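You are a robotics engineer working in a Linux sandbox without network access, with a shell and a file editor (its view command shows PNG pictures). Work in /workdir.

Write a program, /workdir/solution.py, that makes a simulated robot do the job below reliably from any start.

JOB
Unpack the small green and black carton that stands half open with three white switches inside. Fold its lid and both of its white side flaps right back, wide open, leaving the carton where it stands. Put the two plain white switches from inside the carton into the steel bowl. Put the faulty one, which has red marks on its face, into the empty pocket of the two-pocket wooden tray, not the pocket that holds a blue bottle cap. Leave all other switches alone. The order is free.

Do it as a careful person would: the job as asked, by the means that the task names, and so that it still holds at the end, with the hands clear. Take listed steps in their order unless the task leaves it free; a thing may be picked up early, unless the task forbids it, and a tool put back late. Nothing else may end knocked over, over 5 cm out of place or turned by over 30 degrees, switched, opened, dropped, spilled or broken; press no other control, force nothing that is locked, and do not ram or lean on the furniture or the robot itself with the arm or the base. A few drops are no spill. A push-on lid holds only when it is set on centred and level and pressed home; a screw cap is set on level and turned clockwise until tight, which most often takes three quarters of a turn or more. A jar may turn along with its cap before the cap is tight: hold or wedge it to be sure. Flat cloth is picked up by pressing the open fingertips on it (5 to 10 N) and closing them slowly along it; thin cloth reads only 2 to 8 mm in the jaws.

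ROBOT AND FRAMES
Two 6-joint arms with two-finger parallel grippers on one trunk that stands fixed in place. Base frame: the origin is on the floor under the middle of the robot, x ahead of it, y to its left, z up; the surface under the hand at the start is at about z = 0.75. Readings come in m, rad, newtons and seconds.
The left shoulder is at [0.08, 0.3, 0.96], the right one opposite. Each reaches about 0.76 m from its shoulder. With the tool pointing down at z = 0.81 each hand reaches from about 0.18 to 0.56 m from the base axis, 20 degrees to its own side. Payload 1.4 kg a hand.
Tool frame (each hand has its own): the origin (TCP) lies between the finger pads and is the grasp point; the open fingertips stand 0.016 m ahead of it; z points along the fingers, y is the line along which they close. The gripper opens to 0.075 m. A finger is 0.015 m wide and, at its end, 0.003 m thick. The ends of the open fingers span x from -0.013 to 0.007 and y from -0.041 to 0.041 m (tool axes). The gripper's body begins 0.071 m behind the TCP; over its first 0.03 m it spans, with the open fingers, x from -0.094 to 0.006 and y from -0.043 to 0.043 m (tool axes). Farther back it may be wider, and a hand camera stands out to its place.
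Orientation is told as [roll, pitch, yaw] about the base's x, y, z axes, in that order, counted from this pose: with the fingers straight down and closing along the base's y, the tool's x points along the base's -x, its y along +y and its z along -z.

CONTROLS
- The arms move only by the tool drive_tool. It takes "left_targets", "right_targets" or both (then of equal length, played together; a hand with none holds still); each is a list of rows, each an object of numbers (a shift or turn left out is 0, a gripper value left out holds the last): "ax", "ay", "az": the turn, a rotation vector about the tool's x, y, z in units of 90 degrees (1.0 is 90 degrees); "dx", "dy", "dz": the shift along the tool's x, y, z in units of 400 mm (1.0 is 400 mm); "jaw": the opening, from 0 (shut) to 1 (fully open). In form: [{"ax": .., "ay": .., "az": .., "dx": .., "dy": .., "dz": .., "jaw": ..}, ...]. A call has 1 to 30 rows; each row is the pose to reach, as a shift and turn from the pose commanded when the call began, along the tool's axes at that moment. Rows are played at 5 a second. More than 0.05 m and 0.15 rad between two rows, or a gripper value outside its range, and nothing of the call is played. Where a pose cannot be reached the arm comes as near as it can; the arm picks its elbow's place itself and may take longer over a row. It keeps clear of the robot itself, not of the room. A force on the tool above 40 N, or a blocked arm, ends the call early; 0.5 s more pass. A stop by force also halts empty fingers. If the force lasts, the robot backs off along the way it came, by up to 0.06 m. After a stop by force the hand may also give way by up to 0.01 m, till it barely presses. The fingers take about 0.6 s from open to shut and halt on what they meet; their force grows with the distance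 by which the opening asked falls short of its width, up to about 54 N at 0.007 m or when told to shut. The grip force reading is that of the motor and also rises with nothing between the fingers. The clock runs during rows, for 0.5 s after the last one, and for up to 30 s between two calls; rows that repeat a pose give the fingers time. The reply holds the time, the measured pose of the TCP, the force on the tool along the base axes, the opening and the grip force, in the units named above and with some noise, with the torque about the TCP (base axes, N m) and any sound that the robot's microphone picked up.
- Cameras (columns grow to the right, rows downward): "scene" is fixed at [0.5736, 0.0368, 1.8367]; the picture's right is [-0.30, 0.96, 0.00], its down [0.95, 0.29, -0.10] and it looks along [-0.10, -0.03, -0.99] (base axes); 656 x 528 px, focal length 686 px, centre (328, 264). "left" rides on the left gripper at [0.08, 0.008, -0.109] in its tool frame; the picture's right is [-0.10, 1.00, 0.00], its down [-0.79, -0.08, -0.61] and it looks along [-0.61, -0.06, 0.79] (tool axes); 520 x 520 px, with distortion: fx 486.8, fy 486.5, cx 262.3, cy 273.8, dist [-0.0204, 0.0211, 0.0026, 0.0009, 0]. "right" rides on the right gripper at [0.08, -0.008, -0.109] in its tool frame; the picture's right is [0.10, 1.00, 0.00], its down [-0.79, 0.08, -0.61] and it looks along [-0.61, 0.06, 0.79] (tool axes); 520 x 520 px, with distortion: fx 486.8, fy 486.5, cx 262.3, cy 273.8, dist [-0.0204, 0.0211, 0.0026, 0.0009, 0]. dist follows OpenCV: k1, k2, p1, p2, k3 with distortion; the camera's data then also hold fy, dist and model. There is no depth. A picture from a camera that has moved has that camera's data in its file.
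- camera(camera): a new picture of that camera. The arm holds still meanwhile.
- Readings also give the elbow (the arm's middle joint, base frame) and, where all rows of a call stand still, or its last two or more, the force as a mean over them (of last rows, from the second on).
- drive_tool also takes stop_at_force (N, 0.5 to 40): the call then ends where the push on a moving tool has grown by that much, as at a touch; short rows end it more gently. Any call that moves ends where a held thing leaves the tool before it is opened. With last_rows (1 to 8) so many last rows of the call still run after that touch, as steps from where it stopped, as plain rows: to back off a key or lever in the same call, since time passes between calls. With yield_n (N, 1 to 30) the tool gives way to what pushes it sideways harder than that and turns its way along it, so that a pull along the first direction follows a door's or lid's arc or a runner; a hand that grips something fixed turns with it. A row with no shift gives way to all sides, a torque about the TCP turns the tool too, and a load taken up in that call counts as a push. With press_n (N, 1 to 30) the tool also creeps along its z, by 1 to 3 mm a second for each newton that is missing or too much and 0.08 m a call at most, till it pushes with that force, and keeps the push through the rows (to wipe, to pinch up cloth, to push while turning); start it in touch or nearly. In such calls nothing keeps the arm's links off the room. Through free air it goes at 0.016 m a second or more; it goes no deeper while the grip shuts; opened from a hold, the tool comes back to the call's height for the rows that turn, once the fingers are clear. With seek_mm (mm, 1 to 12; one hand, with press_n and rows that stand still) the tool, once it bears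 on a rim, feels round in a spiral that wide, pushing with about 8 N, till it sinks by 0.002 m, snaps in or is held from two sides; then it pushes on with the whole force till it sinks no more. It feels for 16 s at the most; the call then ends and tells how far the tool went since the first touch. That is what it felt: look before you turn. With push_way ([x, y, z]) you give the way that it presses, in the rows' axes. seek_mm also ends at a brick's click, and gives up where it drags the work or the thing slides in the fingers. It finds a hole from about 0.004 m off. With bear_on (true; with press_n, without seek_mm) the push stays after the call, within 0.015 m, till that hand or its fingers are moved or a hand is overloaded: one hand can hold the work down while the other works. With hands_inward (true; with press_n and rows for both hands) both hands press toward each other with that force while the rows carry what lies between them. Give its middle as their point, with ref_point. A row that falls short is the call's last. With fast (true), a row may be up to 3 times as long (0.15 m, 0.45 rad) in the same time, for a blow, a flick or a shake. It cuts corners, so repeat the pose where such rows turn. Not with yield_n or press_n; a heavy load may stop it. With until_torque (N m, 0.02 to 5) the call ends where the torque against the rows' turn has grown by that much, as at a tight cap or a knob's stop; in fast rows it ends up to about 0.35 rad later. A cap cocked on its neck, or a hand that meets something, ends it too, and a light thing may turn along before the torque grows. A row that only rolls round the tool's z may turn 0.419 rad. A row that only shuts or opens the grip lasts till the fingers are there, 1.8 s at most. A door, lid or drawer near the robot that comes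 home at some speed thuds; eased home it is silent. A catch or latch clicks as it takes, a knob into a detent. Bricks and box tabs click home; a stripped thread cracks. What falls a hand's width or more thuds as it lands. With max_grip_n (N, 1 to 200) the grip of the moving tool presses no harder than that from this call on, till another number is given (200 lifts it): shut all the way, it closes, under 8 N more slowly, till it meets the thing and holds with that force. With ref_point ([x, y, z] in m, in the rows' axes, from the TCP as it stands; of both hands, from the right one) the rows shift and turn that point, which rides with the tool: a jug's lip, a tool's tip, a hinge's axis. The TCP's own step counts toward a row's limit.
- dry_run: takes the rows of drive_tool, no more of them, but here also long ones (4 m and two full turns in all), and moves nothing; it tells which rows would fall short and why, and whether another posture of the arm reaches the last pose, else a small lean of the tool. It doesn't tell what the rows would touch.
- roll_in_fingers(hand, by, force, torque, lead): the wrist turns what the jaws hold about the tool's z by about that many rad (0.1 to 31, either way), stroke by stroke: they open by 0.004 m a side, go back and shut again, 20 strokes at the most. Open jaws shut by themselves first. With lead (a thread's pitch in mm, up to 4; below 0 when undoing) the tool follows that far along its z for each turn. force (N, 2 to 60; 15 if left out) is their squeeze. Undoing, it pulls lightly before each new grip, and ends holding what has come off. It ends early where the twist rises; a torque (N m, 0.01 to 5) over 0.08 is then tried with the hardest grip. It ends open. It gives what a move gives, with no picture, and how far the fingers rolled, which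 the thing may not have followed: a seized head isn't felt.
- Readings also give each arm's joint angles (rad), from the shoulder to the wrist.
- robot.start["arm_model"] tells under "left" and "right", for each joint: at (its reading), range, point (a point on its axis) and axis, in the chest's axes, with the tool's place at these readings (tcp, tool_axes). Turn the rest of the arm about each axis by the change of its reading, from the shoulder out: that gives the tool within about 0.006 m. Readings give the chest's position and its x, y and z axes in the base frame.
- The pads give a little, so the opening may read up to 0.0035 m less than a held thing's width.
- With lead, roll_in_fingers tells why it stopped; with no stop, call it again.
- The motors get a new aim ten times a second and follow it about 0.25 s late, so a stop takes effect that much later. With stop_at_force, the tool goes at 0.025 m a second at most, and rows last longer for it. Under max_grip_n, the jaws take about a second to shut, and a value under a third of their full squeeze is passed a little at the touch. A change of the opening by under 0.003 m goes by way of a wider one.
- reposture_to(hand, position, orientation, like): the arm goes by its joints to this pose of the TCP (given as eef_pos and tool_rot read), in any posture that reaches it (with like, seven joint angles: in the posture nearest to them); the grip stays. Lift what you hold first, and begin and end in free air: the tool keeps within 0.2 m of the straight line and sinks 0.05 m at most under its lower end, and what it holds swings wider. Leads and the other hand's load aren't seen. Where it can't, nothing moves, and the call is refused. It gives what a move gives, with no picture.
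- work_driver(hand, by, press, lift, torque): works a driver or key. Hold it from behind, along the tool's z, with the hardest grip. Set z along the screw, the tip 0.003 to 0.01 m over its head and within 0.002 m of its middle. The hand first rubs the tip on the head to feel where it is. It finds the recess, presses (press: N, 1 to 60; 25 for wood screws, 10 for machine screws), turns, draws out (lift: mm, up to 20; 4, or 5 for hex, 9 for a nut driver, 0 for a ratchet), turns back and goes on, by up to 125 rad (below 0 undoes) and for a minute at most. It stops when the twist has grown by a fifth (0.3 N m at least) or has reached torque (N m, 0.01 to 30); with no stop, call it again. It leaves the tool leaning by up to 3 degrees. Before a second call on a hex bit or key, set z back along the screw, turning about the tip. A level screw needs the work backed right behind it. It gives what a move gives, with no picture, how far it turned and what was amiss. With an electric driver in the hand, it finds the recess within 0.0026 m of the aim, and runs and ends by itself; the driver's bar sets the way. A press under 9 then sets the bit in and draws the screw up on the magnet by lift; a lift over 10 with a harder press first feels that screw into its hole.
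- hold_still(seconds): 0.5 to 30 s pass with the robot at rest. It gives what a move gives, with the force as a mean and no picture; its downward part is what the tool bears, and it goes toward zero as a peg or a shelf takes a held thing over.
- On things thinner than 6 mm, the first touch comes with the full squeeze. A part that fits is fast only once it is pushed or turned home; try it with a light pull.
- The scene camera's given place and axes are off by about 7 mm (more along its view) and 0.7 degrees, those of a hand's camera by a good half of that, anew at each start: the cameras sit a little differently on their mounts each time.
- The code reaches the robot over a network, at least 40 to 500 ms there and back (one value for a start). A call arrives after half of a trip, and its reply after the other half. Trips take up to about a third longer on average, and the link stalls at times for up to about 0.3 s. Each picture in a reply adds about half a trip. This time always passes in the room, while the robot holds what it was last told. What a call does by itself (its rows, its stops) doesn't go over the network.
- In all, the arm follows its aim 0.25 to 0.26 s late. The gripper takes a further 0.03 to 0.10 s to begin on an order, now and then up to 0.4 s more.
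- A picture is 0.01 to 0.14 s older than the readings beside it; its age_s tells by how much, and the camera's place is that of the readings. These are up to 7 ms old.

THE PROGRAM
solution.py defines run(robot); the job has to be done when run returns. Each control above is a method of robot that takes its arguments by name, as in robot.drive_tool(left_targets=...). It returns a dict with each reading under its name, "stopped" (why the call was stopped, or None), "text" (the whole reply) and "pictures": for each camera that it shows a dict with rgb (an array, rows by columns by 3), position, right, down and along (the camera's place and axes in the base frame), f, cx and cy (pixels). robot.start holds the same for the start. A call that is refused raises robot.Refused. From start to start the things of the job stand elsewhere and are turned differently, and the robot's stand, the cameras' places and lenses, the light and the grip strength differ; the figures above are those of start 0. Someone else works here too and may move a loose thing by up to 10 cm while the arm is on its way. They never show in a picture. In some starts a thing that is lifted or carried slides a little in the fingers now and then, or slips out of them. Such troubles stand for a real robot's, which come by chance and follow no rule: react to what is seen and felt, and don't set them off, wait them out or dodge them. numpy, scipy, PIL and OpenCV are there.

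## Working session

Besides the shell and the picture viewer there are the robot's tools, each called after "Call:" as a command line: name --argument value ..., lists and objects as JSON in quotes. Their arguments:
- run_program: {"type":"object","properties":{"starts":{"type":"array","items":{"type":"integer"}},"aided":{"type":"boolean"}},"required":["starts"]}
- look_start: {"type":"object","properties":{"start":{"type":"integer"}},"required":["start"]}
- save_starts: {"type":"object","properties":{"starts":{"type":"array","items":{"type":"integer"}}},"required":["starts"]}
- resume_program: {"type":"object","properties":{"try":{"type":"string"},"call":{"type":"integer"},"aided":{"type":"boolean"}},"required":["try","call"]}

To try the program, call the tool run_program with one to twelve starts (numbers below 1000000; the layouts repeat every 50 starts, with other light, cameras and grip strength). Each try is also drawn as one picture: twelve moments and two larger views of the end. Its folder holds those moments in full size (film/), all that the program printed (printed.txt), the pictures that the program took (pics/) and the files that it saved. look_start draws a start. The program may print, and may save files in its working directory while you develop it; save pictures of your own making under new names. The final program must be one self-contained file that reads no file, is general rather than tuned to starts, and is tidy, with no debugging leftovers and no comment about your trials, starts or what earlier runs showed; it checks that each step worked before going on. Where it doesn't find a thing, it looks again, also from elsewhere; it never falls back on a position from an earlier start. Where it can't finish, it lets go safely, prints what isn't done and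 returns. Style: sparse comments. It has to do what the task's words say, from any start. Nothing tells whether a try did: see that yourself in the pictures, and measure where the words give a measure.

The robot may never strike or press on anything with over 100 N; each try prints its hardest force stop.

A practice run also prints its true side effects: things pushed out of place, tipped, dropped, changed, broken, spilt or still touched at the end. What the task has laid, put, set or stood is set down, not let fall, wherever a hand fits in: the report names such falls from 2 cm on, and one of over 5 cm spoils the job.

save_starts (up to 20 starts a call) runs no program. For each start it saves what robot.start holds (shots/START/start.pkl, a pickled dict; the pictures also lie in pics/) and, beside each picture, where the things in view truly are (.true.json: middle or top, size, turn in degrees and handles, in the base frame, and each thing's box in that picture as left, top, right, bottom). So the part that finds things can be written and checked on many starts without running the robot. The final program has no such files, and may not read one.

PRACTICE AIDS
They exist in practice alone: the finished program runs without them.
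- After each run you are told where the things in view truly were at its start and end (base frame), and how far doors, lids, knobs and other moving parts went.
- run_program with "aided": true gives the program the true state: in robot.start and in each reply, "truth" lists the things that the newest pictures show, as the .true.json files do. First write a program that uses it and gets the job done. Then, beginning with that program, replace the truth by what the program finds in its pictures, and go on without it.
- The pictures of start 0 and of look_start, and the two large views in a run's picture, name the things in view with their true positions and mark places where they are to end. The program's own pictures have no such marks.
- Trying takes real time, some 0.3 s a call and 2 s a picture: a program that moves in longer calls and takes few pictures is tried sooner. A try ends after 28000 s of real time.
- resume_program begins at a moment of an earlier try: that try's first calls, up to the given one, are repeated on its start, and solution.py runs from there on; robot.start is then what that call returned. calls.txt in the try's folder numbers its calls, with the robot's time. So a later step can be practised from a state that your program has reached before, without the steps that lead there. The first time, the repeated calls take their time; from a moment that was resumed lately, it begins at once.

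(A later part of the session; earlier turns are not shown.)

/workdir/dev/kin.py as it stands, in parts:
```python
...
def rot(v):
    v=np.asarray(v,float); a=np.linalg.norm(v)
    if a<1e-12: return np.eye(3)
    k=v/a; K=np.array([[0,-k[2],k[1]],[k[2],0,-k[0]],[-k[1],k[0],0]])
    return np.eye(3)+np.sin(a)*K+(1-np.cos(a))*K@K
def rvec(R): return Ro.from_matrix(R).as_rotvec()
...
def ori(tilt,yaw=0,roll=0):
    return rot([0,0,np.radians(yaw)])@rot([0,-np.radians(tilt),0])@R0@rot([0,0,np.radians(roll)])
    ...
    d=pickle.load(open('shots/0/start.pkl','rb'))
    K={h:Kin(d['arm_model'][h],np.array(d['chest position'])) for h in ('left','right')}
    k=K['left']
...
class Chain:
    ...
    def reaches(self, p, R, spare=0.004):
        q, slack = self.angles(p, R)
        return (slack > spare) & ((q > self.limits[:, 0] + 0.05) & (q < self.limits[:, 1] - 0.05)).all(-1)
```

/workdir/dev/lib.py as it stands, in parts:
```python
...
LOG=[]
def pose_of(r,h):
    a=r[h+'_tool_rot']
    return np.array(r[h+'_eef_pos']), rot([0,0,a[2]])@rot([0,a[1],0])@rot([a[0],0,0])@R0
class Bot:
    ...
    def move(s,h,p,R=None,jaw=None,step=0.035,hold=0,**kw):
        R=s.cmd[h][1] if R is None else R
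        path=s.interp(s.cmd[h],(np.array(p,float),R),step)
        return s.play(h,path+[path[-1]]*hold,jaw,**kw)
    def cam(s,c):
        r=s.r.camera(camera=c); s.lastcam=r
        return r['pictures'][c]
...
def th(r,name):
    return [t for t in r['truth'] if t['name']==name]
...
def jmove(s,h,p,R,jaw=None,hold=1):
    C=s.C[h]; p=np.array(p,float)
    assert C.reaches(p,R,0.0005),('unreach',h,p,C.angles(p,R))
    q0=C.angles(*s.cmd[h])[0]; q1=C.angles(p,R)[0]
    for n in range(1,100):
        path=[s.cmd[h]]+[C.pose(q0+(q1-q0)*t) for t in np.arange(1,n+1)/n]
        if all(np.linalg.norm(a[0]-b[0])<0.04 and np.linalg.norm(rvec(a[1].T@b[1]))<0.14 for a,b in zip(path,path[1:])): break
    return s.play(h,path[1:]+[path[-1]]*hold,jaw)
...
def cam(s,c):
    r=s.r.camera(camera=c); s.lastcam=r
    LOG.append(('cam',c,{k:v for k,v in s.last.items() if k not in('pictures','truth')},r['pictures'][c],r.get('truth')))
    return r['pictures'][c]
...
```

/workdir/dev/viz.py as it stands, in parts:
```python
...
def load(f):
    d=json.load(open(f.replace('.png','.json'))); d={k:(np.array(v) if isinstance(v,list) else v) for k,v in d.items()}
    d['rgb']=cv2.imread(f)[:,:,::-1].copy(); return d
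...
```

View /workdir/view/a.png

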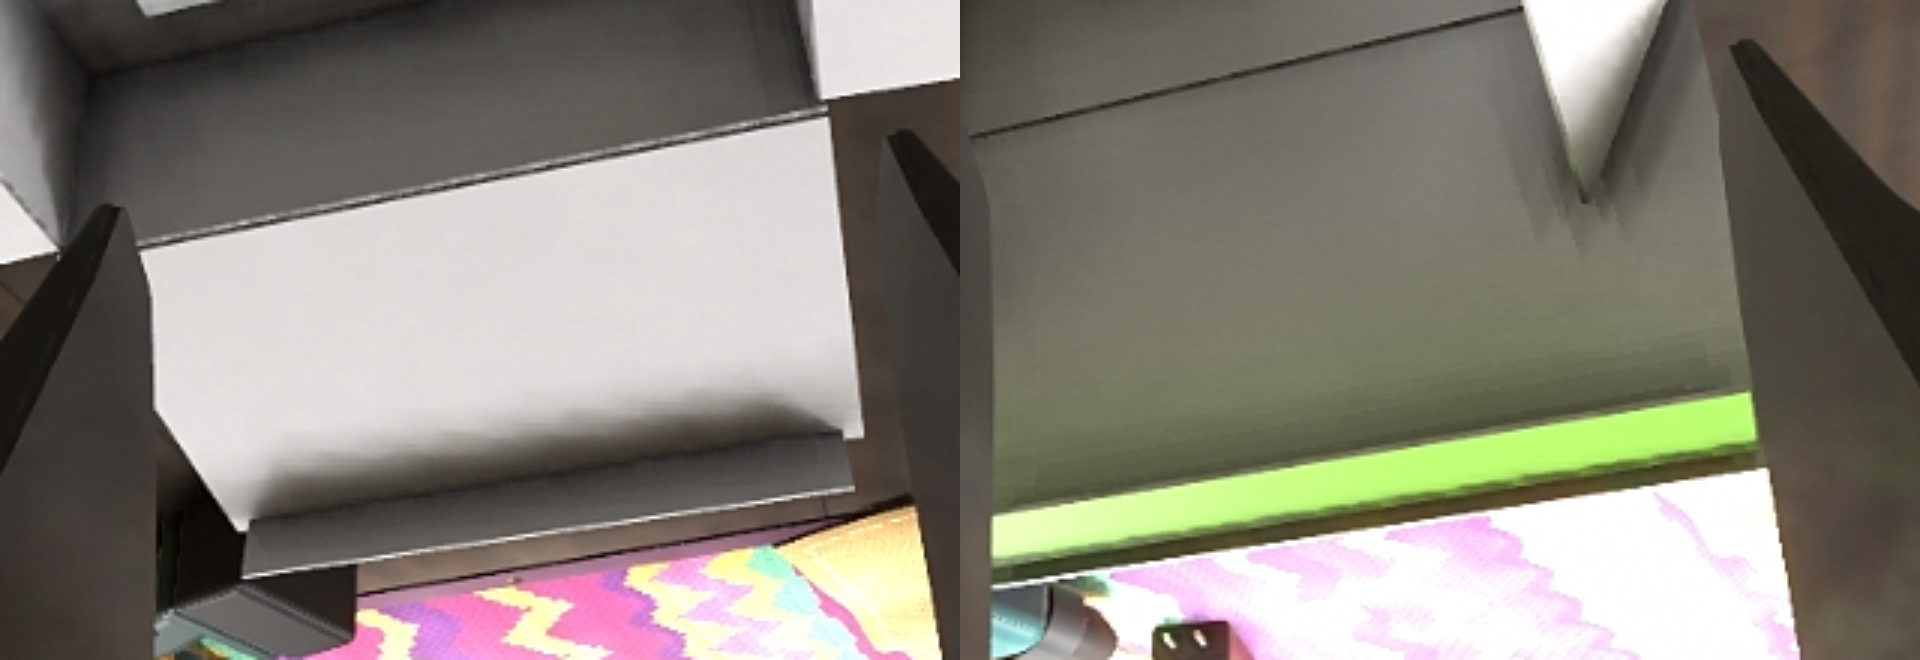

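```bash
cd /workdir
cat > dev/vis.py <<'E'
import numpy as np, cv2
from kin import rot, rvec
TABLE=0.75
def rz(a): return rot([0,0,a])

class View:
    def __init__(self, pic):
        self.rgb = np.asarray(pic["rgb"])
        u, _, v = np.linalg.svd(np.array([pic["right"], pic["down"], pic["along"]]).T)
        self.p, self.R = np.array(pic["position"], float), u @ v
        self.f = np.array([pic["f"], pic.get("fy", pic["f"])])
        self.c = np.array([pic["cx"], pic["cy"]]) - 0.5
        self.dist = np.array(pic.get("dist", np.zeros(5)), float)
        grey = self.rgb.astype(np.float32) @ np.float32([0.3, 0.5, 0.2])
        self.tone = cv2.GaussianBlur(np.log(grey + 0.4 * np.median(grey) + 8), (0, 0), 0.8)
        self.gx = cv2.Sobel(self.tone, cv2.CV_32F, 1, 0, scale=0.125)
        self.gy = cv2.Sobel(self.tone, cv2.CV_32F, 0, 1, scale=0.125)
        self.free = np.zeros(grey.shape, np.float32)
        self.free[3:-3, 3:-3] = 1
        self.maps = {}

    def project(self, P, pose=None):
        p, R = pose or (self.p, self.R)
        Q = (np.asarray(P) - p) @ R
        z = np.maximum(Q[..., 2], 1e-3)
        x, y = np.clip(Q[..., 0] / z, -4, 4), np.clip(Q[..., 1] / z, -4, 4)
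        k1, k2, p1, p2 = self.dist[:4]
        r = np.minimum(x * x + y * y, 1.0)
        g = 1 + k1 * r + k2 * r * r
        u = x * g + 2 * p1 * x * y + p2 * (r + 2 * x * x)
        v = y * g + p1 * (r + 2 * y * y) + 2 * p2 * x * y
        return np.stack([u, v], -1) * self.f + self.c

    def cover(self, P, grow):
        hull = cv2.convexHull(np.clip(self.project(P), -2000, 2000).astype(np.int32))
        cv2.fillConvexPoly(self.free, hull, 0)
        cv2.polylines(self.free, [hull], True, 0, 2 * grow)

    def edge_map(self, k, signed, blur):
        key = (k % (24 if signed else 12), signed, blur)
        if key not in self.maps:
            a = k * np.pi / 12
            e = edge(self.gx, self.gy, np.cos(a), np.sin(a), signed) * self.free
            e = cv2.dilate(e, np.ones((2 * blur - 1,) * 2, np.uint8))
            self.maps[key] = cv2.GaussianBlur(e, (0, 0), 0.8 * blur) + 0.2 * (1 - self.free)
        return self.maps[key]


def sample(img, uv):
    uv = np.asarray(uv, np.float32)
    flat = uv.reshape(-1, uv.shape[-2], 2)
    return cv2.remap(img, flat[..., 0], flat[..., 1], cv2.INTER_LINEAR).reshape(uv.shape[:-1] + img.shape[2:])


def edge(gx, gy, nx, ny, signed):
    across = gx * nx + gy * ny
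    e = np.maximum(np.where(signed, across, np.abs(across)) - 1.5 * np.abs(gy * nx - gx * ny) - 0.004, 0)
    return (e / (e + 0.04)).astype(np.float32)


def hidden(P, eye, faces):
    d = eye - P
    out = np.zeros(len(P), bool)
    for q in faces:
        n = np.cross(q[2] - q[0], q[3] - q[1])
        n /= np.linalg.norm(n)
        gap = (q[0] - P) @ n
        t = gap / (d @ n + 1e-12)
        X = P + d * t[:, None]
        inside = np.array([(X - q[i - 1]) @ np.cross(n, q[i] - q[i - 1]) for i in range(len(q))]) > 0
        out |= (t > 0) & (t < 1) & (np.abs(gap) > 0.0022) & inside.all(0)
    return out


def line(a, b, bright=(0, 0, 0)):
    return [np.array([a, b, bright], float)]


def outline(points, bright=0, closed=True):
    points = np.array(points, float)
    mid = points.mean(0)
    return [np.array([points[i - 1], points[i], bright * (mid - points[i])]) for i in range(0 if closed else 1, len(points))]


def rect(hx, hy, z, x=0.0):
    return np.array([(x - hx, -hy, z), (x + hx, -hy, z), (x + hx, hy, z), (x - hx, hy, z)])


def walls(hx, hy, z0, z1, x=0.0):
    lo, hi = rect(hx, hy, z0, x), rect(hx, hy, z1, x)
    return [np.array([lo[i - 1], lo[i], hi[i], hi[i - 1]]) for i in range(4)]


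def put(s, edges, faces):
    R, t = rz(s[2]), np.array([s[0], s[1], TABLE])
    edges = np.array(edges) @ R.T
    edges[:, :2] += t
    return edges, [f @ R.T + t for f in faces]


def lid_point(a, r, y, off=0.0):
    return np.array([0.062 - r * np.cos(a) - off * np.sin(a), y, 0.066 + r * np.sin(a) - off * np.cos(a)])


def flap_point(a, side, r, x):
    return np.array([x, side * (0.099 - r * np.cos(a)), 0.063 + r * np.sin(a)])


def carton_leaves(s):
    lid = np.array([lid_point(s[3], r, y) for r, y in ((0, -.1), (.125, -.1), (.125, .1), (0, .1))])
    tuck = np.array([lid_point(s[3], .121, y, o) for o, y in ((0, -.096), (.025, -.096), (.025, .096), (0, .096))])
    flaps = [np.array([flap_point(a, side, r, x) for r, x in ((0, -.0595), (.0695, -.027), (.0695, .057), (0, .0605))])
             for a, side in ((s[4], 1), (s[5], -1))]
    return [lid, tuck] + flaps


def carton_model(s):
    leaves = carton_leaves(s)
    edges = line((-.0625, -.1, .065), (-.0625, .1, .065), (1, 0, 0)) + line((-.0605, -.098, .065), (-.0605, .098, .065), (-1, 0, 0))
    edges += line((-.0625, -.0245, .064), (-.0625, -.0165, .002), (0, 1, 0))
    edges += outline(rect(.0625, .1, .001))
    for corner in rect(.0625, .1, 0.0):
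        edges += line(corner, corner + (0, 0, .064))
    edges += outline(leaves[0]) + outline(leaves[1], closed=False) + outline(leaves[2]) + outline(leaves[3])
    return put(s, edges, leaves + walls(.0615, .099, 0, .065) + [rect(.0625, .1, .004)])


def switch_model(s, z=0.019):
    return put(s, outline(rect(.029, .0135, z), 1), [])


def join(*models):
    return np.concatenate([m[0] for m in models]), [f for m in models for f in m[1]]


class Marks:
    """Points along a model's edges that a camera at this pose sees."""
    def __init__(self, view, model, pose, spacing, margin=0, cover=()):
        edges, faces = model
        ends = np.clip(view.project(edges[:, :2], pose), -200, 850)
        count = np.clip(np.linalg.norm(ends[:, 0] - ends[:, 1], axis=1) / spacing, 1, 60).astype(int)
        self.edge = np.repeat(np.arange(len(edges)), count)
        self.t = np.concatenate([(np.arange(n) + 0.5) / n for n in count])[:, None]
        P = self.points(edges)
        e = edges[self.edge]
        uv = view.project(P, pose)
        d = view.project(P + 0.01 * (e[:, 1] - e[:, 0]), pose) - uv
        n = np.c_[-d[:, 1], d[:, 0]] / (np.linalg.norm(d, axis=1)[:, None] + 1e-9)
        way = ((view.project(P + 0.01 * e[:, 2], pose) - uv) * n).sum(1)
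        keep = ~hidden(P, pose[0], list(faces) + list(cover)) & ((P - pose[0]) @ pose[1][:, 2] > 0.03)
        if margin:
            keep &= ((uv > -margin) & (uv < np.array(view.free.shape[::-1]) + margin)).all(1)
        else:
            keep &= sample(view.free, uv) > 0.99
        self.edge, self.t, self.uv = self.edge[keep], self.t[keep], uv[keep]
        self.n = (n * np.where(way < 0, -1, 1)[:, None])[keep]
        self.signed = e[keep, 2].any(1)

    def points(self, edges):
        e = edges[self.edge]
        return e[:, 0] + (e[:, 1] - e[:, 0]) * self.t

    def sweep(self, view, reach, blur):
        """Mean edge response for every shift of the marks within reach pixels."""
        total = np.zeros((2 * reach + 1,) * 2, np.float32)
        h, w = view.free.shape
        bins = np.round(np.arctan2(self.n[:, 1], self.n[:, 0]) * 12 / np.pi).astype(int)
        for (u, v), k, signed in zip(np.round(self.uv).astype(int) - reach, bins, self.signed):
            u0, v0, u1, v1 = max(u, 0), max(v, 0), min(u + 2 * reach + 1, w), min(v + 2 * reach + 1, h)
            if u1 > u0 and v1 > v0:
                total[v0 - v:v1 - v, u0 - u:u1 - u] += view.edge_map(k, bool(signed), blur)[v0:v1, u0:u1] - 0.2
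        return total / max(len(bins), 1) + 0.2


def refine(view, build, x, prior, sigma, widths, spacing=6, cover=()):
    """Fits the parameters of build(x) -> (model, camera pose) to the picture's edges."""
    x, sigma = np.array(x, float), np.array(sigma, float)
    loose = np.flatnonzero(sigma > 0)
    for width in widths:
        model, pose = build(x)
        marks = Marks(view, model, pose, spacing, cover=cover)
        if len(marks.uv) < 6:
            return x, 0.0, marks, None
        steps = np.arange(-width, width + 0.01, 0.5)
        uv = marks.uv[:, None] + steps[:, None] * marks.n[:, None]
        e = edge(sample(view.gx, uv), sample(view.gy, uv), marks.n[:, :1], marks.n[:, 1:], marks.signed[:, None])
        e *= sample(view.free, uv)
        peak = (e >= np.roll(e, 1, 1)) & (e >= np.roll(e, -1, 1))
        peak[:, [0, -1]] = False
        best = (e * peak * np.exp(-0.7 * (steps / width) ** 2)).argmax(1)
        weight, gap = (e * peak)[np.arange(len(e)), best], steps[best]
        J = []
        for i in loose:
            moved, seen_from = build(x + 1e-4 * np.eye(len(x))[i])
            J.append(((view.project(marks.points(moved[0]), seen_from) - marks.uv) * marks.n).sum(1) * 1e4)
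        J, step = np.array(J).T, np.zeros(len(loose))
        for _ in range(5):
            w = 0.3 * weight / (1 + ((gap - J @ step) / (0.3 * width)) ** 2) / max(1, width / 3) ** 2
            H = (J.T * w) @ J + np.diag(sigma[loose] ** -2)
            step = np.linalg.solve(H, (J.T * w) @ gap + (prior - x)[loose] / sigma[loose] ** 2)
        x[loose] += step
    marks.hit = (np.abs(gap - J @ step) < 1.6) * np.minimum(weight / 0.3, 1)
    spread = np.zeros(len(x))
    spread[loose] = np.sqrt(np.diag(np.linalg.inv(H)))
    return x, marks.hit.mean(), marks, spread


def finger_hulls(width):
    out = []
    for s in (1, -1):
        pts = [(x, s * (width / 2 + t), z) for x, z, thick in FINGER for t in (0, thick)]
        out.append(np.array(pts))
    return out + [np.array([(x, y, z) for x in (-.094, .008) for y in (-.07, .07) for z in (-.06, -.075)])]
FINGER = [(.007, .016, .003), (-.005, .016, .003), (.007, -.06, .028), (-.053, -.038, .03), (-.093, -.058, .04)]

def draw(view, marks, scale=1):
    im = cv2.resize((view.rgb * (0.6 + 0.4 * view.free[..., None])).astype('u1'), None, fx=scale, fy=scale, interpolation=cv2.INTER_CUBIC)
    for m in marks:
        for uv, h in zip(m.uv, getattr(m, 'hit', np.zeros(len(m.uv)))):
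            cv2.circle(im, tuple(np.round(((uv + .5) * scale - .5) * 8).astype(int)), 10, (0, 120, 255) if h > 0.5 else (255, 0, 0), -1, cv2.LINE_AA, 3)
    return im
def sheet(ims, cols, name):
    h = max(i.shape[0] for i in ims); w = max(i.shape[1] for i in ims)
    W = np.zeros((h * ((len(ims) + cols - 1) // cols), w * cols, 3), 'u1')
    for k, i in enumerate(ims): W[k // cols * h:k // cols * h + i.shape[0], k % cols * w:k % cols * w + i.shape[1]] = i
    cv2.imwrite(name, W[:, :, ::-1])
E
cat > dev/t2.py <<'E'
import sys,time; sys.path.insert(0,'/workdir/dev')
import pickle,cv2,numpy as np
from vis import *; from lib import pose_of
def truth_state(T):
    g=lambda n:[t for t in T if t['name']==n]
    lid=g('small pale green carton lid')[0]; fl=g('small pale green carton left flap')[0]; fr=g('small pale green carton right flap')[0]
    a,b=np.array(fl['pivot']),np.array(fr['pivot']); yaw=np.arctan2(-(a-b)[0],(a-b)[1]); c=(a+b)/2
    sw=[[*t['centre'][:2],np.radians(t['yaw'])] for t in T if t['name'] in('piano switch','red-crossed returned switch')]
    return np.array([c[0],c[1],yaw,*np.radians([lid['now'],fl['now'],fr['now']])]),sw
def calib(V,tcp,model):
    def pose(x):
        Q=rot(x[3:6]); return tcp+x[:3]+Q@(V.p-tcp),Q@V.R
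    cands=[]
    for roll in np.radians([-6,-3,0,3,6]):
        for d in (-0.012,0,0.012):
            x=np.r_[V.R[:,2]*d,V.R[:,2]*roll]
            m=Marks(V,model,pose(x),12,margin=20); S=m.sweep(V,60,3)
            v,u=np.unravel_index(S.argmax(),S.shape); cands.append((S.max(),x,u-60,v-60))
    cands.sort(key=lambda c:-c[0]); res=[]
    for s,x,u,v in cands[:3]:
        p,R=pose(x); Q=rot(R@np.array([v,-u,0])/V.f[0]*0.9)
        Rt=Q@rot(x[3:]); x=np.r_[p-tcp-Rt@(V.p-tcp),rvec(Rt)]
        res.append(refine(V,lambda x:(model,pose(x)),x,np.zeros(6),[.008]*3+[.06]*3,[12,10,8,6,4,3,3,2.5]))
    return max(res,key=lambda r:r[1])
def view_of(l):
    V=View(l[3]); p,R=pose_of(l[2],l[1])
    for H in finger_hulls(l[2][l[1]+'_grip_width']): V.cover(p+H@R.T,14)
    return V,p,R
if __name__=='__main__':
    L=[l for l in pickle.load(open('runs/007_start0/log.pkl','rb')) if l[0]=='cam'][10:]
    ims=[]
    for l in L:
        if l[1]=='scene': continue
        t0=time.time(); V,p,R=view_of(l); s,sw=truth_state(l[4])
        x,sc,m,sp=calib(V,p,join(carton_model(s),*[switch_model(w) for w in sw]))
        print(l[1],p.round(2),'t',(x[:3]*1e3).round(1),'r',np.degrees(x[3:]).round(1),'tool',np.degrees(R.T@x[3:]).round(1),(R.T@x[:3]*1e3).round(1),round(sc,2),len(m.uv),(sp[:3]*1e3).round(1),round(time.time()-t0,1))
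        ims.append(draw(V,[m]))
    sheet([ims[i] for i in (0,1,2,4,6,12,13,21)],4,'view/a.png')
E
python3 dev/t2.py
```

```text
left [0.42 0.08 0.97] t [ 1.3 -4.3  0.5] r [-0.3 -1.6  3. ] tool [-1.2 -1.6 -2.7] [-2.5 -3.8  0.3] 0.9 513 [0.4 0.5 0.3] 0.5
left [0.49 0.06 0.94] t [ 0.4 -4.2  1.9] r [-1.1 -2.4  2.1] tool [-0.3 -2.5 -2.3] [-1.7 -4.2 -1.3] 0.81 324 [0.5 0.2 0.2] 0.4
right [ 0.42 -0.04  0.97] t [ 1.4 -2.5 -7.1] r [ 2.5  1.2 -4.9] tool [-0.9  0.5  5.5] [ 1.7 -2.8  6.9] 0.91 502 [0.4 0.4 0.4] 0.4
right [ 0.49 -0.03  0.94] t [ 2.  -3.  -6.5] r [ 3.6  1.1 -3.5] tool [-1.5  0.7  4.9] [ 1.8 -3.2  6.5] 0.87 322 [0.5 0.2 0.3] 0.4
left [0.41 0.08 0.97] t [-0.9 -5.9  2.9] r [ 0.2 -1.6  3.3] tool [-1.7 -1.5 -2.9] [-1.6 -5.9 -2.5] 0.94 492 [0.3 0.7 0.5] 0.4
left [0.48 0.02 0.93] t [ 0.6 -4.1  2.9] r [-0.3 -0.9  3.3] tool [-1.3 -1.  -3. ] [-2.7 -3.8 -1.9] 0.83 333 [0.5 0.6 0.3] 0.4
left [0.49 0.01 0.89] t [-0.3 -4.1  2. ] r [-0.4 -2.8  3.3] tool [-1.1 -2.8 -3.1] [-0.5 -4.2 -1.9] 0.94 311 [0.4 0.5 0.3] 0.4
left [0.47 0.06 0.88] t [ 1.3 -4.2  3.2] r [-0.5 -1.7  2.9] tool [-0.8 -1.7 -2.9] [-2.5 -4.2 -2.3] 0.87 381 [0.2 0.4 0.3] 0.4
left [0.48 0.06 0.88] t [ 0.1 -4.   5.3] r [-0.9 -1.   3.2] tool [-1.3 -1.  -3. ] [-3.4 -4.  -4. ] 0.87 283 [0.4 0.3 0.3] 0.4
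left [0.48 0.06 0.88] t [ 1.6 -4.9  2.2] r [ 0.2 -1.8  2.9] tool [-0.9 -1.8 -2.7] [-2.1 -4.9 -1.7] 0.95 394 [0.2 0.4 0.3] 0.4
left [0.48 0.07 0.87] t [-1.8 -4.2  1.8] r [-0.3 -0.9  2.9] tool [-1.5 -0.9 -2.5] [-2.  -4.4 -1. ] 0.84 474 [0.2 0.2 0.4] 0.4
left [0.48 0.07 0.88] t [ 3.9 -2.4  3.5] r [-0.1 -1.6  3.1] tool [-0.7 -1.5 -3.1] [-4.1 -3.7 -1.9] 0.86 320 [0.2 0.4 0.3] 0.4
left [0.49 0.06 0.83] t [ 1.7 -5.3  3.7] r [-0.3 -1.7  3. ] tool [-1.  -1.8 -2.8] [-3.1 -5.4 -2.6] 0.85 232 [0.4 0.4 0.3] 0.5
right [ 0.42 -0.05  0.97] t [-0.1 -3.1 -5. ] r [ 2.4  1.1 -5. ] tool [-0.7  0.5  5.6] [ 2.5 -3.   4.4] 0.92 481 [0.3 0.7 0.5] 0.4
right [0.48 0.01 0.93] t [ 1.8 -4.4 -5.6] r [ 2.6  1.7 -4.9] tool [-0.6  1.   5.7] [ 1.8 -4.8  5.3] 0.81 361 [0.4 0.6 0.4] 0.4
right [0.49 0.01 0.89] t [ 0.9 -4.8 -6.1] r [ 2.4  0.  -5.1] tool [ 0.  -0.   5.7] [ 1.8 -4.9  5.9] 0.92 315 [0.4 0.5 0.3] 0.4
right [ 0.47 -0.03  0.87] t [ 1.9 -4.2 -5. ] r [ 3.2  0.6 -4.4] tool [-1.   0.7  5.3] [ 0.3 -4.2  5.4] 0.84 369 [0.2 0.2 0.3] 0.4
right [ 0.48 -0.04  0.87] t [ 2.2 -5.6 -4.3] r [ 3.6  1.7 -3.8] tool [-0.4  1.7  5.2] [ 1.  -5.6  4.7] 0.83 352 [0.3 0.3 0.3] 0.4
right [ 0.48 -0.03  0.88] t [ 1.4 -3.9 -4.2] r [ 2.4  0.7 -5. ] tool [-1.   0.7  5.5] [-0.2 -3.9  4.4] 0.93 373 [0.2 0.3 0.4] 0.4
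right [ 0.48 -0.03  0.88] t [-0.2 -3.  -5.2] r [ 2.5  2.2 -4.4] tool [-1.2  0.1  5.4] [ 4.1 -2.2  3.9] 0.89 480 [0.2 0.2 0.3] 0.4
right [ 0.48 -0.04  0.88] t [ 3.1 -7.  -4.6] r [ 3.2  0.3 -4.9] tool [-0.6  1.3  5.6] [-2.9 -5.6  6.4] 0.93 327 [0.2 0.4 0.3] 0.3
right [ 0.49 -0.03  0.83] t [ 3.  -5.4 -4.8] r [ 3.4  1.  -4.1] tool [-1.3  1.   5.2] [-0.6 -5.4  5.6] 0.94 234 [0.2 0.1 0.2] 0.3
```

View /workdir/view/a.png

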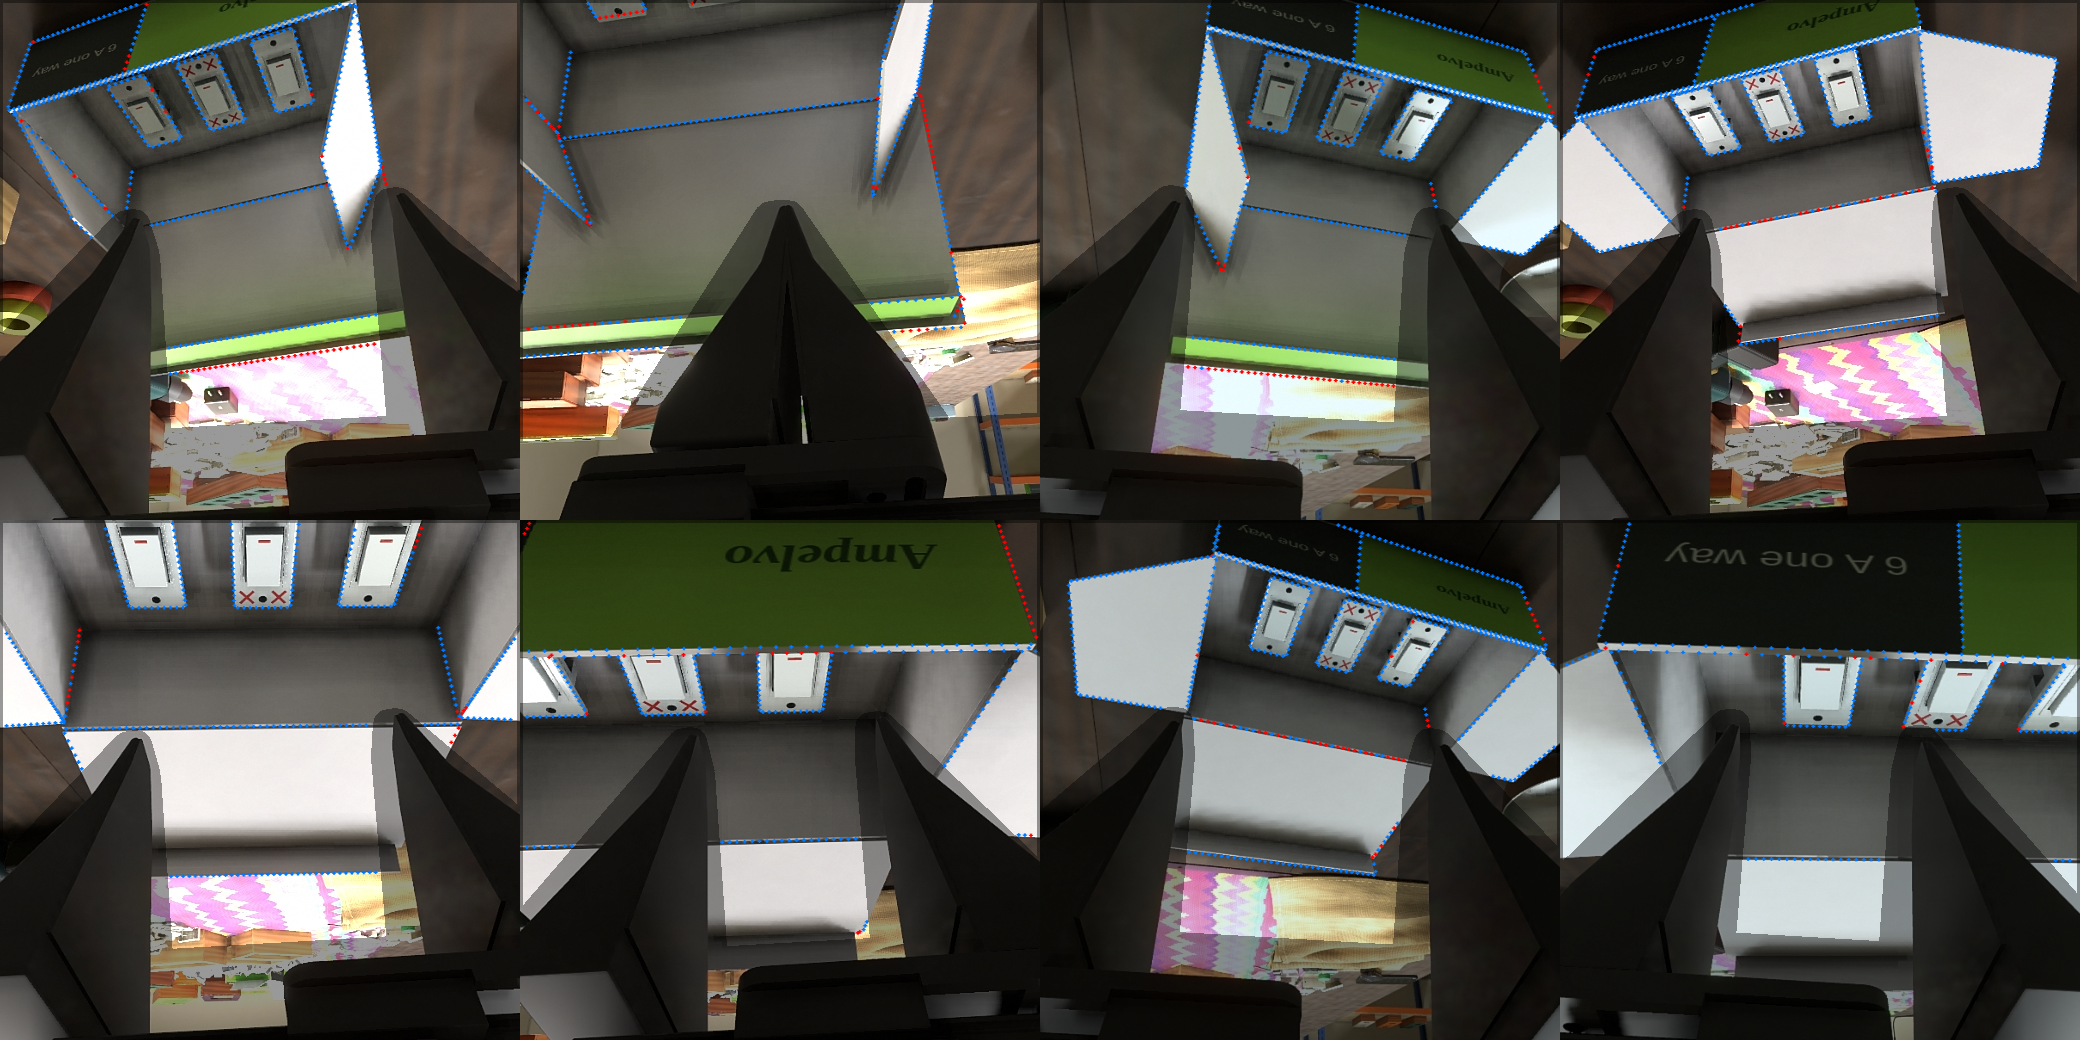

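```bash
cd /workdir
cat > solution.py <<'E'
import sys; sys.path.insert(0,'/workdir/dev')
from lib import *
def run(robot):
    try: go(robot)
    finally: pickle.dump(LOG,open('log.pkl','wb'))
def go(robot):
    b=Bot(robot); b.note=lambda h:LOG.append((h,b.cmd[h],{k:v for k,v in b.last.items() if k not in('pictures','truth')}))
    H=np.array(th(robot.start,'small pale green carton lid')[0]['pivot']); c=H-[0.062,0,0.816]
    bowl=np.array(th(robot.start,'steel bowl')[0]['centre']); tray=np.array(th(robot.start,'divided wooden tray')[0]['centre'])
    def best(h,p,yaw,t0,roll=0):
        for t in range(t0,80,3):
            if b.C[h].reaches(np.array(p),ori(t,yaw,roll),0.01): return ori(t,yaw,roll)
    for h,s in (('left',1),('right',-1)):
        b.move(h,b.cmd[h][0]+[0,0,0.07])
        b.jmove(h,[0.40,s*0.40,1.08],ori(70,s*15),jaw=1.0,hold=2); b.cam(h)
        b.jmove(h,[0.40,s*0.40,1.08],ori(70,s*15),jaw=0.4,hold=4); b.cam(h)
        b.jmove(h,[0.27,s*0.40,1.0],ori(15,s*20),jaw=1.0)
    b.cam('scene')
    for h,s,o in (('left',1,bowl),('right',-1,tray)):
        for p,yaw in ((c+[-0.12,s*0.06,0.98],-s*15),(c+[-0.06,s*0.03,0.92],0),(c+[-0.12,s*0.1,0.98],-s*30),([o[0]-0.07,o[1],0.95],0),([o[0]-0.03,o[1],0.9],0)):
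            b.jmove(h,p,best(h,p,yaw,15)); b.cam(h)
        b.jmove(h,[0.27,s*0.40,1.0],ori(15,s*20),jaw=1.0)
E
```

```text
(no output)
```

Call:
run_program --starts '[3,8,21,1]' --aided true

```text
start 3: the program ran to its end; ended at 45 s after 35 calls; force stops 0; side effects: none; picture: runs/008_start3/film.png
truly, at the start (base frame, m): small pale green carton lid middle [0.683, -0.07, 0.885], turned to 86.1 degrees (shut 0.0, open 170.0); small pale green carton left flap middle [0.634, 0.015, 0.842], turned to 64.9 degrees (shut 0.0, open 175.0); small pale green carton right flap middle [0.634, -0.155, 0.842], turned to 64.9 degrees (shut 0.0, open 175.0); red-crossed returned switch middle [0.627, -0.07, 0.76], turned 180.0 degrees; divided wooden tray near part top [0.631, -0.33, 0.755], turned -180.0 degrees; piano switch middle [0.627, -0.02, 0.76], turned 180.0 degrees; steel bowl middle [0.66, 0.174, 0.773], turned 94.0 degrees; piano switch middle [0.627, -0.12, 0.76], turned 180.0 degrees; blue bottle cap middle [0.539, -0.33, 0.763], turned -180.0 degrees; plastic cup middle [0.507, 0.16, 0.788], turned -180.0 degrees; divided wooden tray middle [0.587, -0.33, 0.777], turned -180.0 degrees; kitchen scale middle [0.567, 0.39, 0.759], turned 180.0 degrees; kitchen scale tare button middle [0.512, 0.476, 0.769], slid to -0.0 (shut 0.0, open 0.002); piano switch rocker middle [0.627, -0.12, 0.771], turned to 0.0 degrees (shut 0.0, open 10.0); yellow duster middle [0.625, -0.504, 0.757], its own corners [[0.731, -0.428, 0.751], [0.51, -0.41, 0.753], [0.519, -0.586, 0.751], [0.703, -0.604, 0.751]], 67% lying open; small pale green carton middle [0.627, -0.07, 0.782], turned -90.0 degrees
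truly, at the end (base frame, m): small pale green carton lid middle [0.683, -0.07, 0.885], turned to 86.1 degrees (shut 0.0, open 170.0); small pale green carton left flap middle [0.634, 0.015, 0.842], turned to 64.9 degrees (shut 0.0, open 175.0); small pale green carton right flap middle [0.634, -0.155, 0.842], turned to 64.9 degrees (shut 0.0, open 175.0); red-crossed returned switch middle [0.627, -0.07, 0.76], turned 180.0 degrees; divided wooden tray near part top [0.631, -0.33, 0.755], turned -180.0 degrees; piano switch middle [0.627, -0.02, 0.76], turned 180.0 degrees; steel bowl middle [0.66, 0.174, 0.773], turned 94.0 degrees; piano switch middle [0.627, -0.12, 0.76], turned 180.0 degrees; kitchen scale tare button middle [0.512, 0.476, 0.769], slid to -0.0 (shut 0.0, open 0.002); blue bottle cap middle [0.539, -0.33, 0.763], turned -180.0 degrees; kitchen scale middle [0.567, 0.39, 0.759], turned 180.0 degrees; divided wooden tray middle [0.587, -0.33, 0.777], turned -180.0 degrees; plastic cup middle [0.507, 0.16, 0.788], turned -180.0 degrees; yellow duster middle [0.625, -0.504, 0.757], its own corners [[0.731, -0.428, 0.751], [0.51, -0.41, 0.753], [0.519, -0.586, 0.751], [0.703, -0.604, 0.751]], 67% lying open
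truly, parts that move: small pale green carton lid turns from 0 (shut) to 170 (open) degrees: 86.1 at the start, 86.1 to 86.1 on the way, 86.1 at the end; small pale green carton left flap turns from 0 (shut) to 175 (open) degrees: 64.9 at the start, 64.9 to 64.9 on the way, 64.9 at the end; small pale green carton right flap turns from 0 (shut) to 175 (open) degrees: 64.9 at the start, 64.9 to 64.9 on the way, 64.9 at the end; kitchen scale tare button slides from 0 (shut) to 2 (open) mm: -0 at the start, -0 to -0 on the way, -0 at the end; piano switch rocker turns from 0 (shut) to 10 (open) degrees: 0 at the start, 0 to 0 on the way, 0 at the end; piano switch rocker turns from 0 (shut) to 10 (open) degrees: 0 at the start, 0 to 0 on the way, 0 at the end; piano switch rocker turns from 0 (shut) to 10 (open) degrees: 0 at the start, 0 to 0 on the way, 0 at the end; piano switch rocker turns from 0 (shut) to 10 (open) degrees: 0 at the start, 0 to 0 on the way, 0 at the end

start 8: the program ran to its end; ended at 50 s after 35 calls; force stops 0; side effects: none; picture: runs/008_start8/film.png
truly, at the start (base frame, m): small pale green carton lid middle [0.683, -0.02, 0.885], turned to 86.1 degrees (shut 0.0, open 170.0); small pale green carton left flap middle [0.634, 0.065, 0.842], turned to 64.9 degrees (shut 0.0, open 175.0); small pale green carton right flap middle [0.634, -0.105, 0.842], turned to 64.9 degrees (shut 0.0, open 175.0); red-crossed returned switch middle [0.627, -0.02, 0.76], turned 180.0 degrees; divided wooden tray near part top [0.631, -0.28, 0.755], turned -180.0 degrees; piano switch middle [0.627, 0.03, 0.76], turned 180.0 degrees; steel bowl middle [0.779, 0.209, 0.773], turned 59.0 degrees; piano switch middle [0.627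, -0.07, 0.76], turned 180.0 degrees; plastic cup middle [0.507, 0.21, 0.788], turned -180.0 degrees; blue bottle cap middle [0.539, -0.28, 0.763], turned -180.0 degrees; divided wooden tray middle [0.587, -0.28, 0.777], turned -180.0 degrees; kitchen scale middle [0.567, 0.44, 0.759], turned 180.0 degrees; kitchen scale tare button middle [0.512, 0.526, 0.769], slid to -0.0 (shut 0.0, open 0.002); yellow duster middle [0.625, -0.454, 0.757], its own corners [[0.731, -0.378, 0.751], [0.51, -0.36, 0.753], [0.519, -0.536, 0.751], [0.703, -0.554, 0.751]], 67% lying open; piano switch rocker middle [0.627, -0.07, 0.771], turned to 0.0 degrees (shut 0.0, open 10.0); piano switch rocker middle [0.627, 0.03, 0.771], turned to 0.0 degrees (shut 0.0, open 10.0)
truly, at the end (base frame, m): small pale green carton lid middle [0.683, -0.02, 0.885], turned to 86.1 degrees (shut 0.0, open 170.0); small pale green carton left flap middle [0.634, 0.065, 0.842], turned to 64.9 degrees (shut 0.0, open 175.0); small pale green carton right flap middle [0.634, -0.105, 0.842], turned to 64.9 degrees (shut 0.0, open 175.0); red-crossed returned switch middle [0.627, -0.02, 0.76], turned 180.0 degrees; divided wooden tray near part top [0.631, -0.28, 0.755], turned -180.0 degrees; piano switch middle [0.627, 0.03, 0.76], turned 180.0 degrees; steel bowl middle [0.779, 0.209, 0.773], turned 59.0 degrees; piano switch middle [0.627, -0.07, 0.76], turned 180.0 degrees; kitchen scale tare button middle [0.512, 0.526, 0.769], slid to -0.0 (shut 0.0, open 0.002); plastic cup middle [0.507, 0.21, 0.788], turned -180.0 degrees; blue bottle cap middle [0.539, -0.28, 0.763], turned -180.0 degrees; kitchen scale middle [0.567, 0.44, 0.759], turned 180.0 degrees; divided wooden tray middle [0.587,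 -0.28, 0.777], turned -180.0 degrees; yellow duster middle [0.625, -0.454, 0.757], its own corners [[0.731, -0.378, 0.751], [0.51, -0.36, 0.753], [0.519, -0.536, 0.751], [0.703, -0.554, 0.751]], 67% lying open
truly, parts that move: small pale green carton lid turns from 0 (shut) to 170 (open) degrees: 86.1 at the start, 86.1 to 86.1 on the way, 86.1 at the end; small pale green carton left flap turns from 0 (shut) to 175 (open) degrees: 64.9 at the start, 64.9 to 64.9 on the way, 64.9 at the end; small pale green carton right flap turns from 0 (shut) to 175 (open) degrees: 64.9 at the start, 64.9 to 64.9 on the way, 64.9 at the end; kitchen scale tare button slides from 0 (shut) to 2 (open) mm: -0 at the start, -0 to -0 on the way, -0 at the end; piano switch rocker turns from 0 (shut) to 10 (open) degrees: 0 at the start, 0 to 0 on the way, 0 at the end; piano switch rocker turns from 0 (shut) to 10 (open) degrees: 0 at the start, 0 to 0 on the way, 0 at the end; piano switch rocker turns from 0 (shut) to 10 (open) degrees: 0 at the start, 0 to 0 on the way, 0 at the end; piano switch rocker turns from 0 (shut) to 10 (open) degrees: 0 at the start, 0 to 0 on the way, 0 at the end

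start 21: the program ran to its end; ended at 52 s after 35 calls; force stops 0; side effects: none; picture: runs/008_start21/film.png
truly, at the start (base frame, m): small pale green carton lid middle [0.566, 0.03, 0.885], turned to 86.1 degrees (shut 0.0, open 170.0); small pale green carton left flap middle [0.517, 0.115, 0.842], turned to 64.9 degrees (shut 0.0, open 175.0); small pale green carton right flap middle [0.517, -0.055, 0.842], turned to 64.9 degrees (shut 0.0, open 175.0); red-crossed returned switch middle [0.51, 0.03, 0.76], turned 180.0 degrees; divided wooden tray near part top [0.514, -0.23, 0.755], turned -180.0 degrees; piano switch middle [0.51, 0.08, 0.76], turned 180.0 degrees; steel bowl middle [0.517, 0.229, 0.773], turned -165.0 degrees; piano switch middle [0.51, -0.02, 0.76], turned 180.0 degrees; plastic cup middle [0.39, 0.26, 0.788], turned -180.0 degrees; blue bottle cap middle [0.422, -0.23, 0.763], turned -180.0 degrees; divided wooden tray middle [0.47, -0.23, 0.777], turned -180.0 degrees; kitchen scale middle [0.45, 0.49, 0.759], turned -180.0 degrees; yellow duster middle [0.575, -0.454, 0.757], its own corners [[0.681, -0.378, 0.751], [0.46, -0.36, 0.753], [0.469, -0.536, 0.751], [0.653, -0.554, 0.751]], 67% lying open; piano switch rocker middle [0.51, 0.08, 0.771], turned to 0.0 degrees (shut 0.0, open 10.0); piano switch rocker middle [0.51, 0.03, 0.771], turned to 0.0 degrees (shut 0.0, open 10.0); small pale green carton middle [0.51, 0.03, 0.782], turned -90.0 degrees
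truly, at the end (base frame, m): small pale green carton lid middle [0.566, 0.03, 0.885], turned to 86.1 degrees (shut 0.0, open 170.0); small pale green carton left flap middle [0.517, 0.115, 0.842], turned to 64.9 degrees (shut 0.0, open 175.0); small pale green carton right flap middle [0.517, -0.055, 0.842], turned to 64.9 degrees (shut 0.0, open 175.0); red-crossed returned switch middle [0.51, 0.03, 0.76], turned 180.0 degrees; divided wooden tray near part top [0.514, -0.23, 0.755], turned -180.0 degrees; piano switch middle [0.51, 0.08, 0.76], turned 180.0 degrees; steel bowl middle [0.517, 0.229, 0.773], turned -165.0 degrees; piano switch middle [0.51, -0.02, 0.76], turned 180.0 degrees; plastic cup middle [0.39, 0.26, 0.788], turned -180.0 degrees; kitchen scale middle [0.45, 0.49, 0.759], turned -180.0 degrees; blue bottle cap middle [0.422, -0.23, 0.763], turned -180.0 degrees; divided wooden tray middle [0.47, -0.23, 0.777], turned -180.0 degrees; yellow duster middle [0.575, -0.454, 0.757], its own corners [[0.681, -0.378, 0.751], [0.46, -0.36, 0.753], [0.469, -0.536, 0.751], [0.653, -0.554, 0.751]], 67% lying open
truly, parts that move: small pale green carton lid turns from 0 (shut) to 170 (open) degrees: 86.1 at the start, 86.1 to 86.1 on the way, 86.1 at the end; small pale green carton left flap turns from 0 (shut) to 175 (open) degrees: 64.9 at the start, 64.9 to 64.9 on the way, 64.9 at the end; small pale green carton right flap turns from 0 (shut) to 175 (open) degrees: 64.9 at the start, 64.9 to 64.9 on the way, 64.9 at the end; piano switch rocker turns from 0 (shut) to 10 (open) degrees: 0 at the start, 0 to 0 on the way, 0 at the end; piano switch rocker turns from 0 (shut) to 10 (open) degrees: 0 at the start, 0 to 0 on the way, 0 at the end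; piano switch rocker turns from 0 (shut) to 10 (open) degrees: 0 at the start, 0 to 0 on the way, 0 at the end; piano switch rocker turns from 0 (shut) to 10 (open) degrees: 0 at the start, 0 to 0 on the way, 0 at the end

start 1: the program ran to its end; ended at 56 s after 35 calls; force stops 0; side effects: none; picture: runs/008_start1/film.png
truly, at the start (base frame, m): small pale green carton lid middle [0.587, -0.07, 0.885], turned to 86.1 degrees (shut 0.0, open 170.0); small pale green carton left flap middle [0.538, 0.015, 0.842], turned to 64.9 degrees (shut 0.0, open 175.0); small pale green carton right flap middle [0.538, -0.155, 0.842], turned to 64.9 degrees (shut 0.0, open 175.0); red-crossed returned switch middle [0.531, -0.07, 0.76], turned 180.0 degrees; divided wooden tray near part top [0.535, -0.33, 0.755], turned -180.0 degrees; piano switch middle [0.531, -0.02, 0.76], turned 180.0 degrees; steel bowl middle [0.653, 0.239, 0.773], turned -112.0 degrees; piano switch middle [0.531, -0.12, 0.76], turned 180.0 degrees; blue bottle cap middle [0.443, -0.33, 0.763], turned -180.0 degrees; divided wooden tray middle [0.491, -0.33, 0.777], turned -180.0 degrees; kitchen scale middle [0.471, 0.39, 0.759], turned 180.0 degrees; plastic cup middle [0.411, 0.16, 0.788], turned -180.0 degrees; kitchen scale tare button middle [0.416, 0.476, 0.769], slid to -0.0 (shut 0.0, open 0.002); piano switch rocker middle [0.531, -0.12, 0.771], turned to 0.0 degrees (shut 0.0, open 10.0); piano switch rocker middle [0.531, -0.07, 0.771], turned to 0.0 degrees (shut 0.0, open 10.0); small pale green carton middle [0.531, -0.07, 0.782], turned -90.0 degrees
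truly, at the end (base frame, m): small pale green carton lid middle [0.587, -0.07, 0.885], turned to 86.1 degrees (shut 0.0, open 170.0); small pale green carton left flap middle [0.538, 0.015, 0.842], turned to 64.9 degrees (shut 0.0, open 175.0); small pale green carton right flap middle [0.538, -0.155, 0.842], turned to 64.9 degrees (shut 0.0, open 175.0); red-crossed returned switch middle [0.531, -0.07, 0.76], turned 180.0 degrees; divided wooden tray near part top [0.535, -0.33, 0.755], turned -180.0 degrees; piano switch middle [0.531, -0.02, 0.76], turned 180.0 degrees; steel bowl middle [0.653, 0.239, 0.773], turned -112.0 degrees; piano switch middle [0.531, -0.12, 0.76], turned 180.0 degrees; blue bottle cap middle [0.443, -0.33, 0.763], turned -180.0 degrees; kitchen scale middle [0.471, 0.39, 0.759], turned 180.0 degrees; divided wooden tray middle [0.491, -0.33, 0.777], turned -180.0 degrees; plastic cup middle [0.411, 0.16, 0.788], turned -180.0 degrees; yellow duster middle [0.625, -0.504, 0.757], its own corners [[0.731, -0.428, 0.751], [0.51, -0.41, 0.753], [0.519, -0.586, 0.751], [0.703, -0.604, 0.751]], 67% lying open; piano switch rocker middle [0.531, -0.12, 0.771], turned to 0.0 degrees (shut 0.0, open 10.0)
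truly, parts that move: small pale green carton lid turns from 0 (shut) to 170 (open) degrees: 86.1 at the start, 86.1 to 86.1 on the way, 86.1 at the end; small pale green carton left flap turns from 0 (shut) to 175 (open) degrees: 64.9 at the start, 64.9 to 64.9 on the way, 64.9 at the end; small pale green carton right flap turns from 0 (shut) to 175 (open) degrees: 64.9 at the start, 64.9 to 64.9 on the way, 64.9 at the end; kitchen scale tare button slides from 0 (shut) to 2 (open) mm: -0 at the start, -0 to -0 on the way, -0 at the end; piano switch rocker turns from 0 (shut) to 10 (open) degrees: 0 at the start, 0 to 0 on the way, 0 at the end; piano switch rocker turns from 0 (shut) to 10 (open) degrees: 0 at the start, 0 to 0 on the way, 0 at the end; piano switch rocker turns from 0 (shut) to 10 (open) degrees: 0 at the start, 0 to 0 on the way, 0 at the end; piano switch rocker turns from 0 (shut) to 10 (open) degrees: 0 at the start, 0 to 0 on the way, 0 at the end
```

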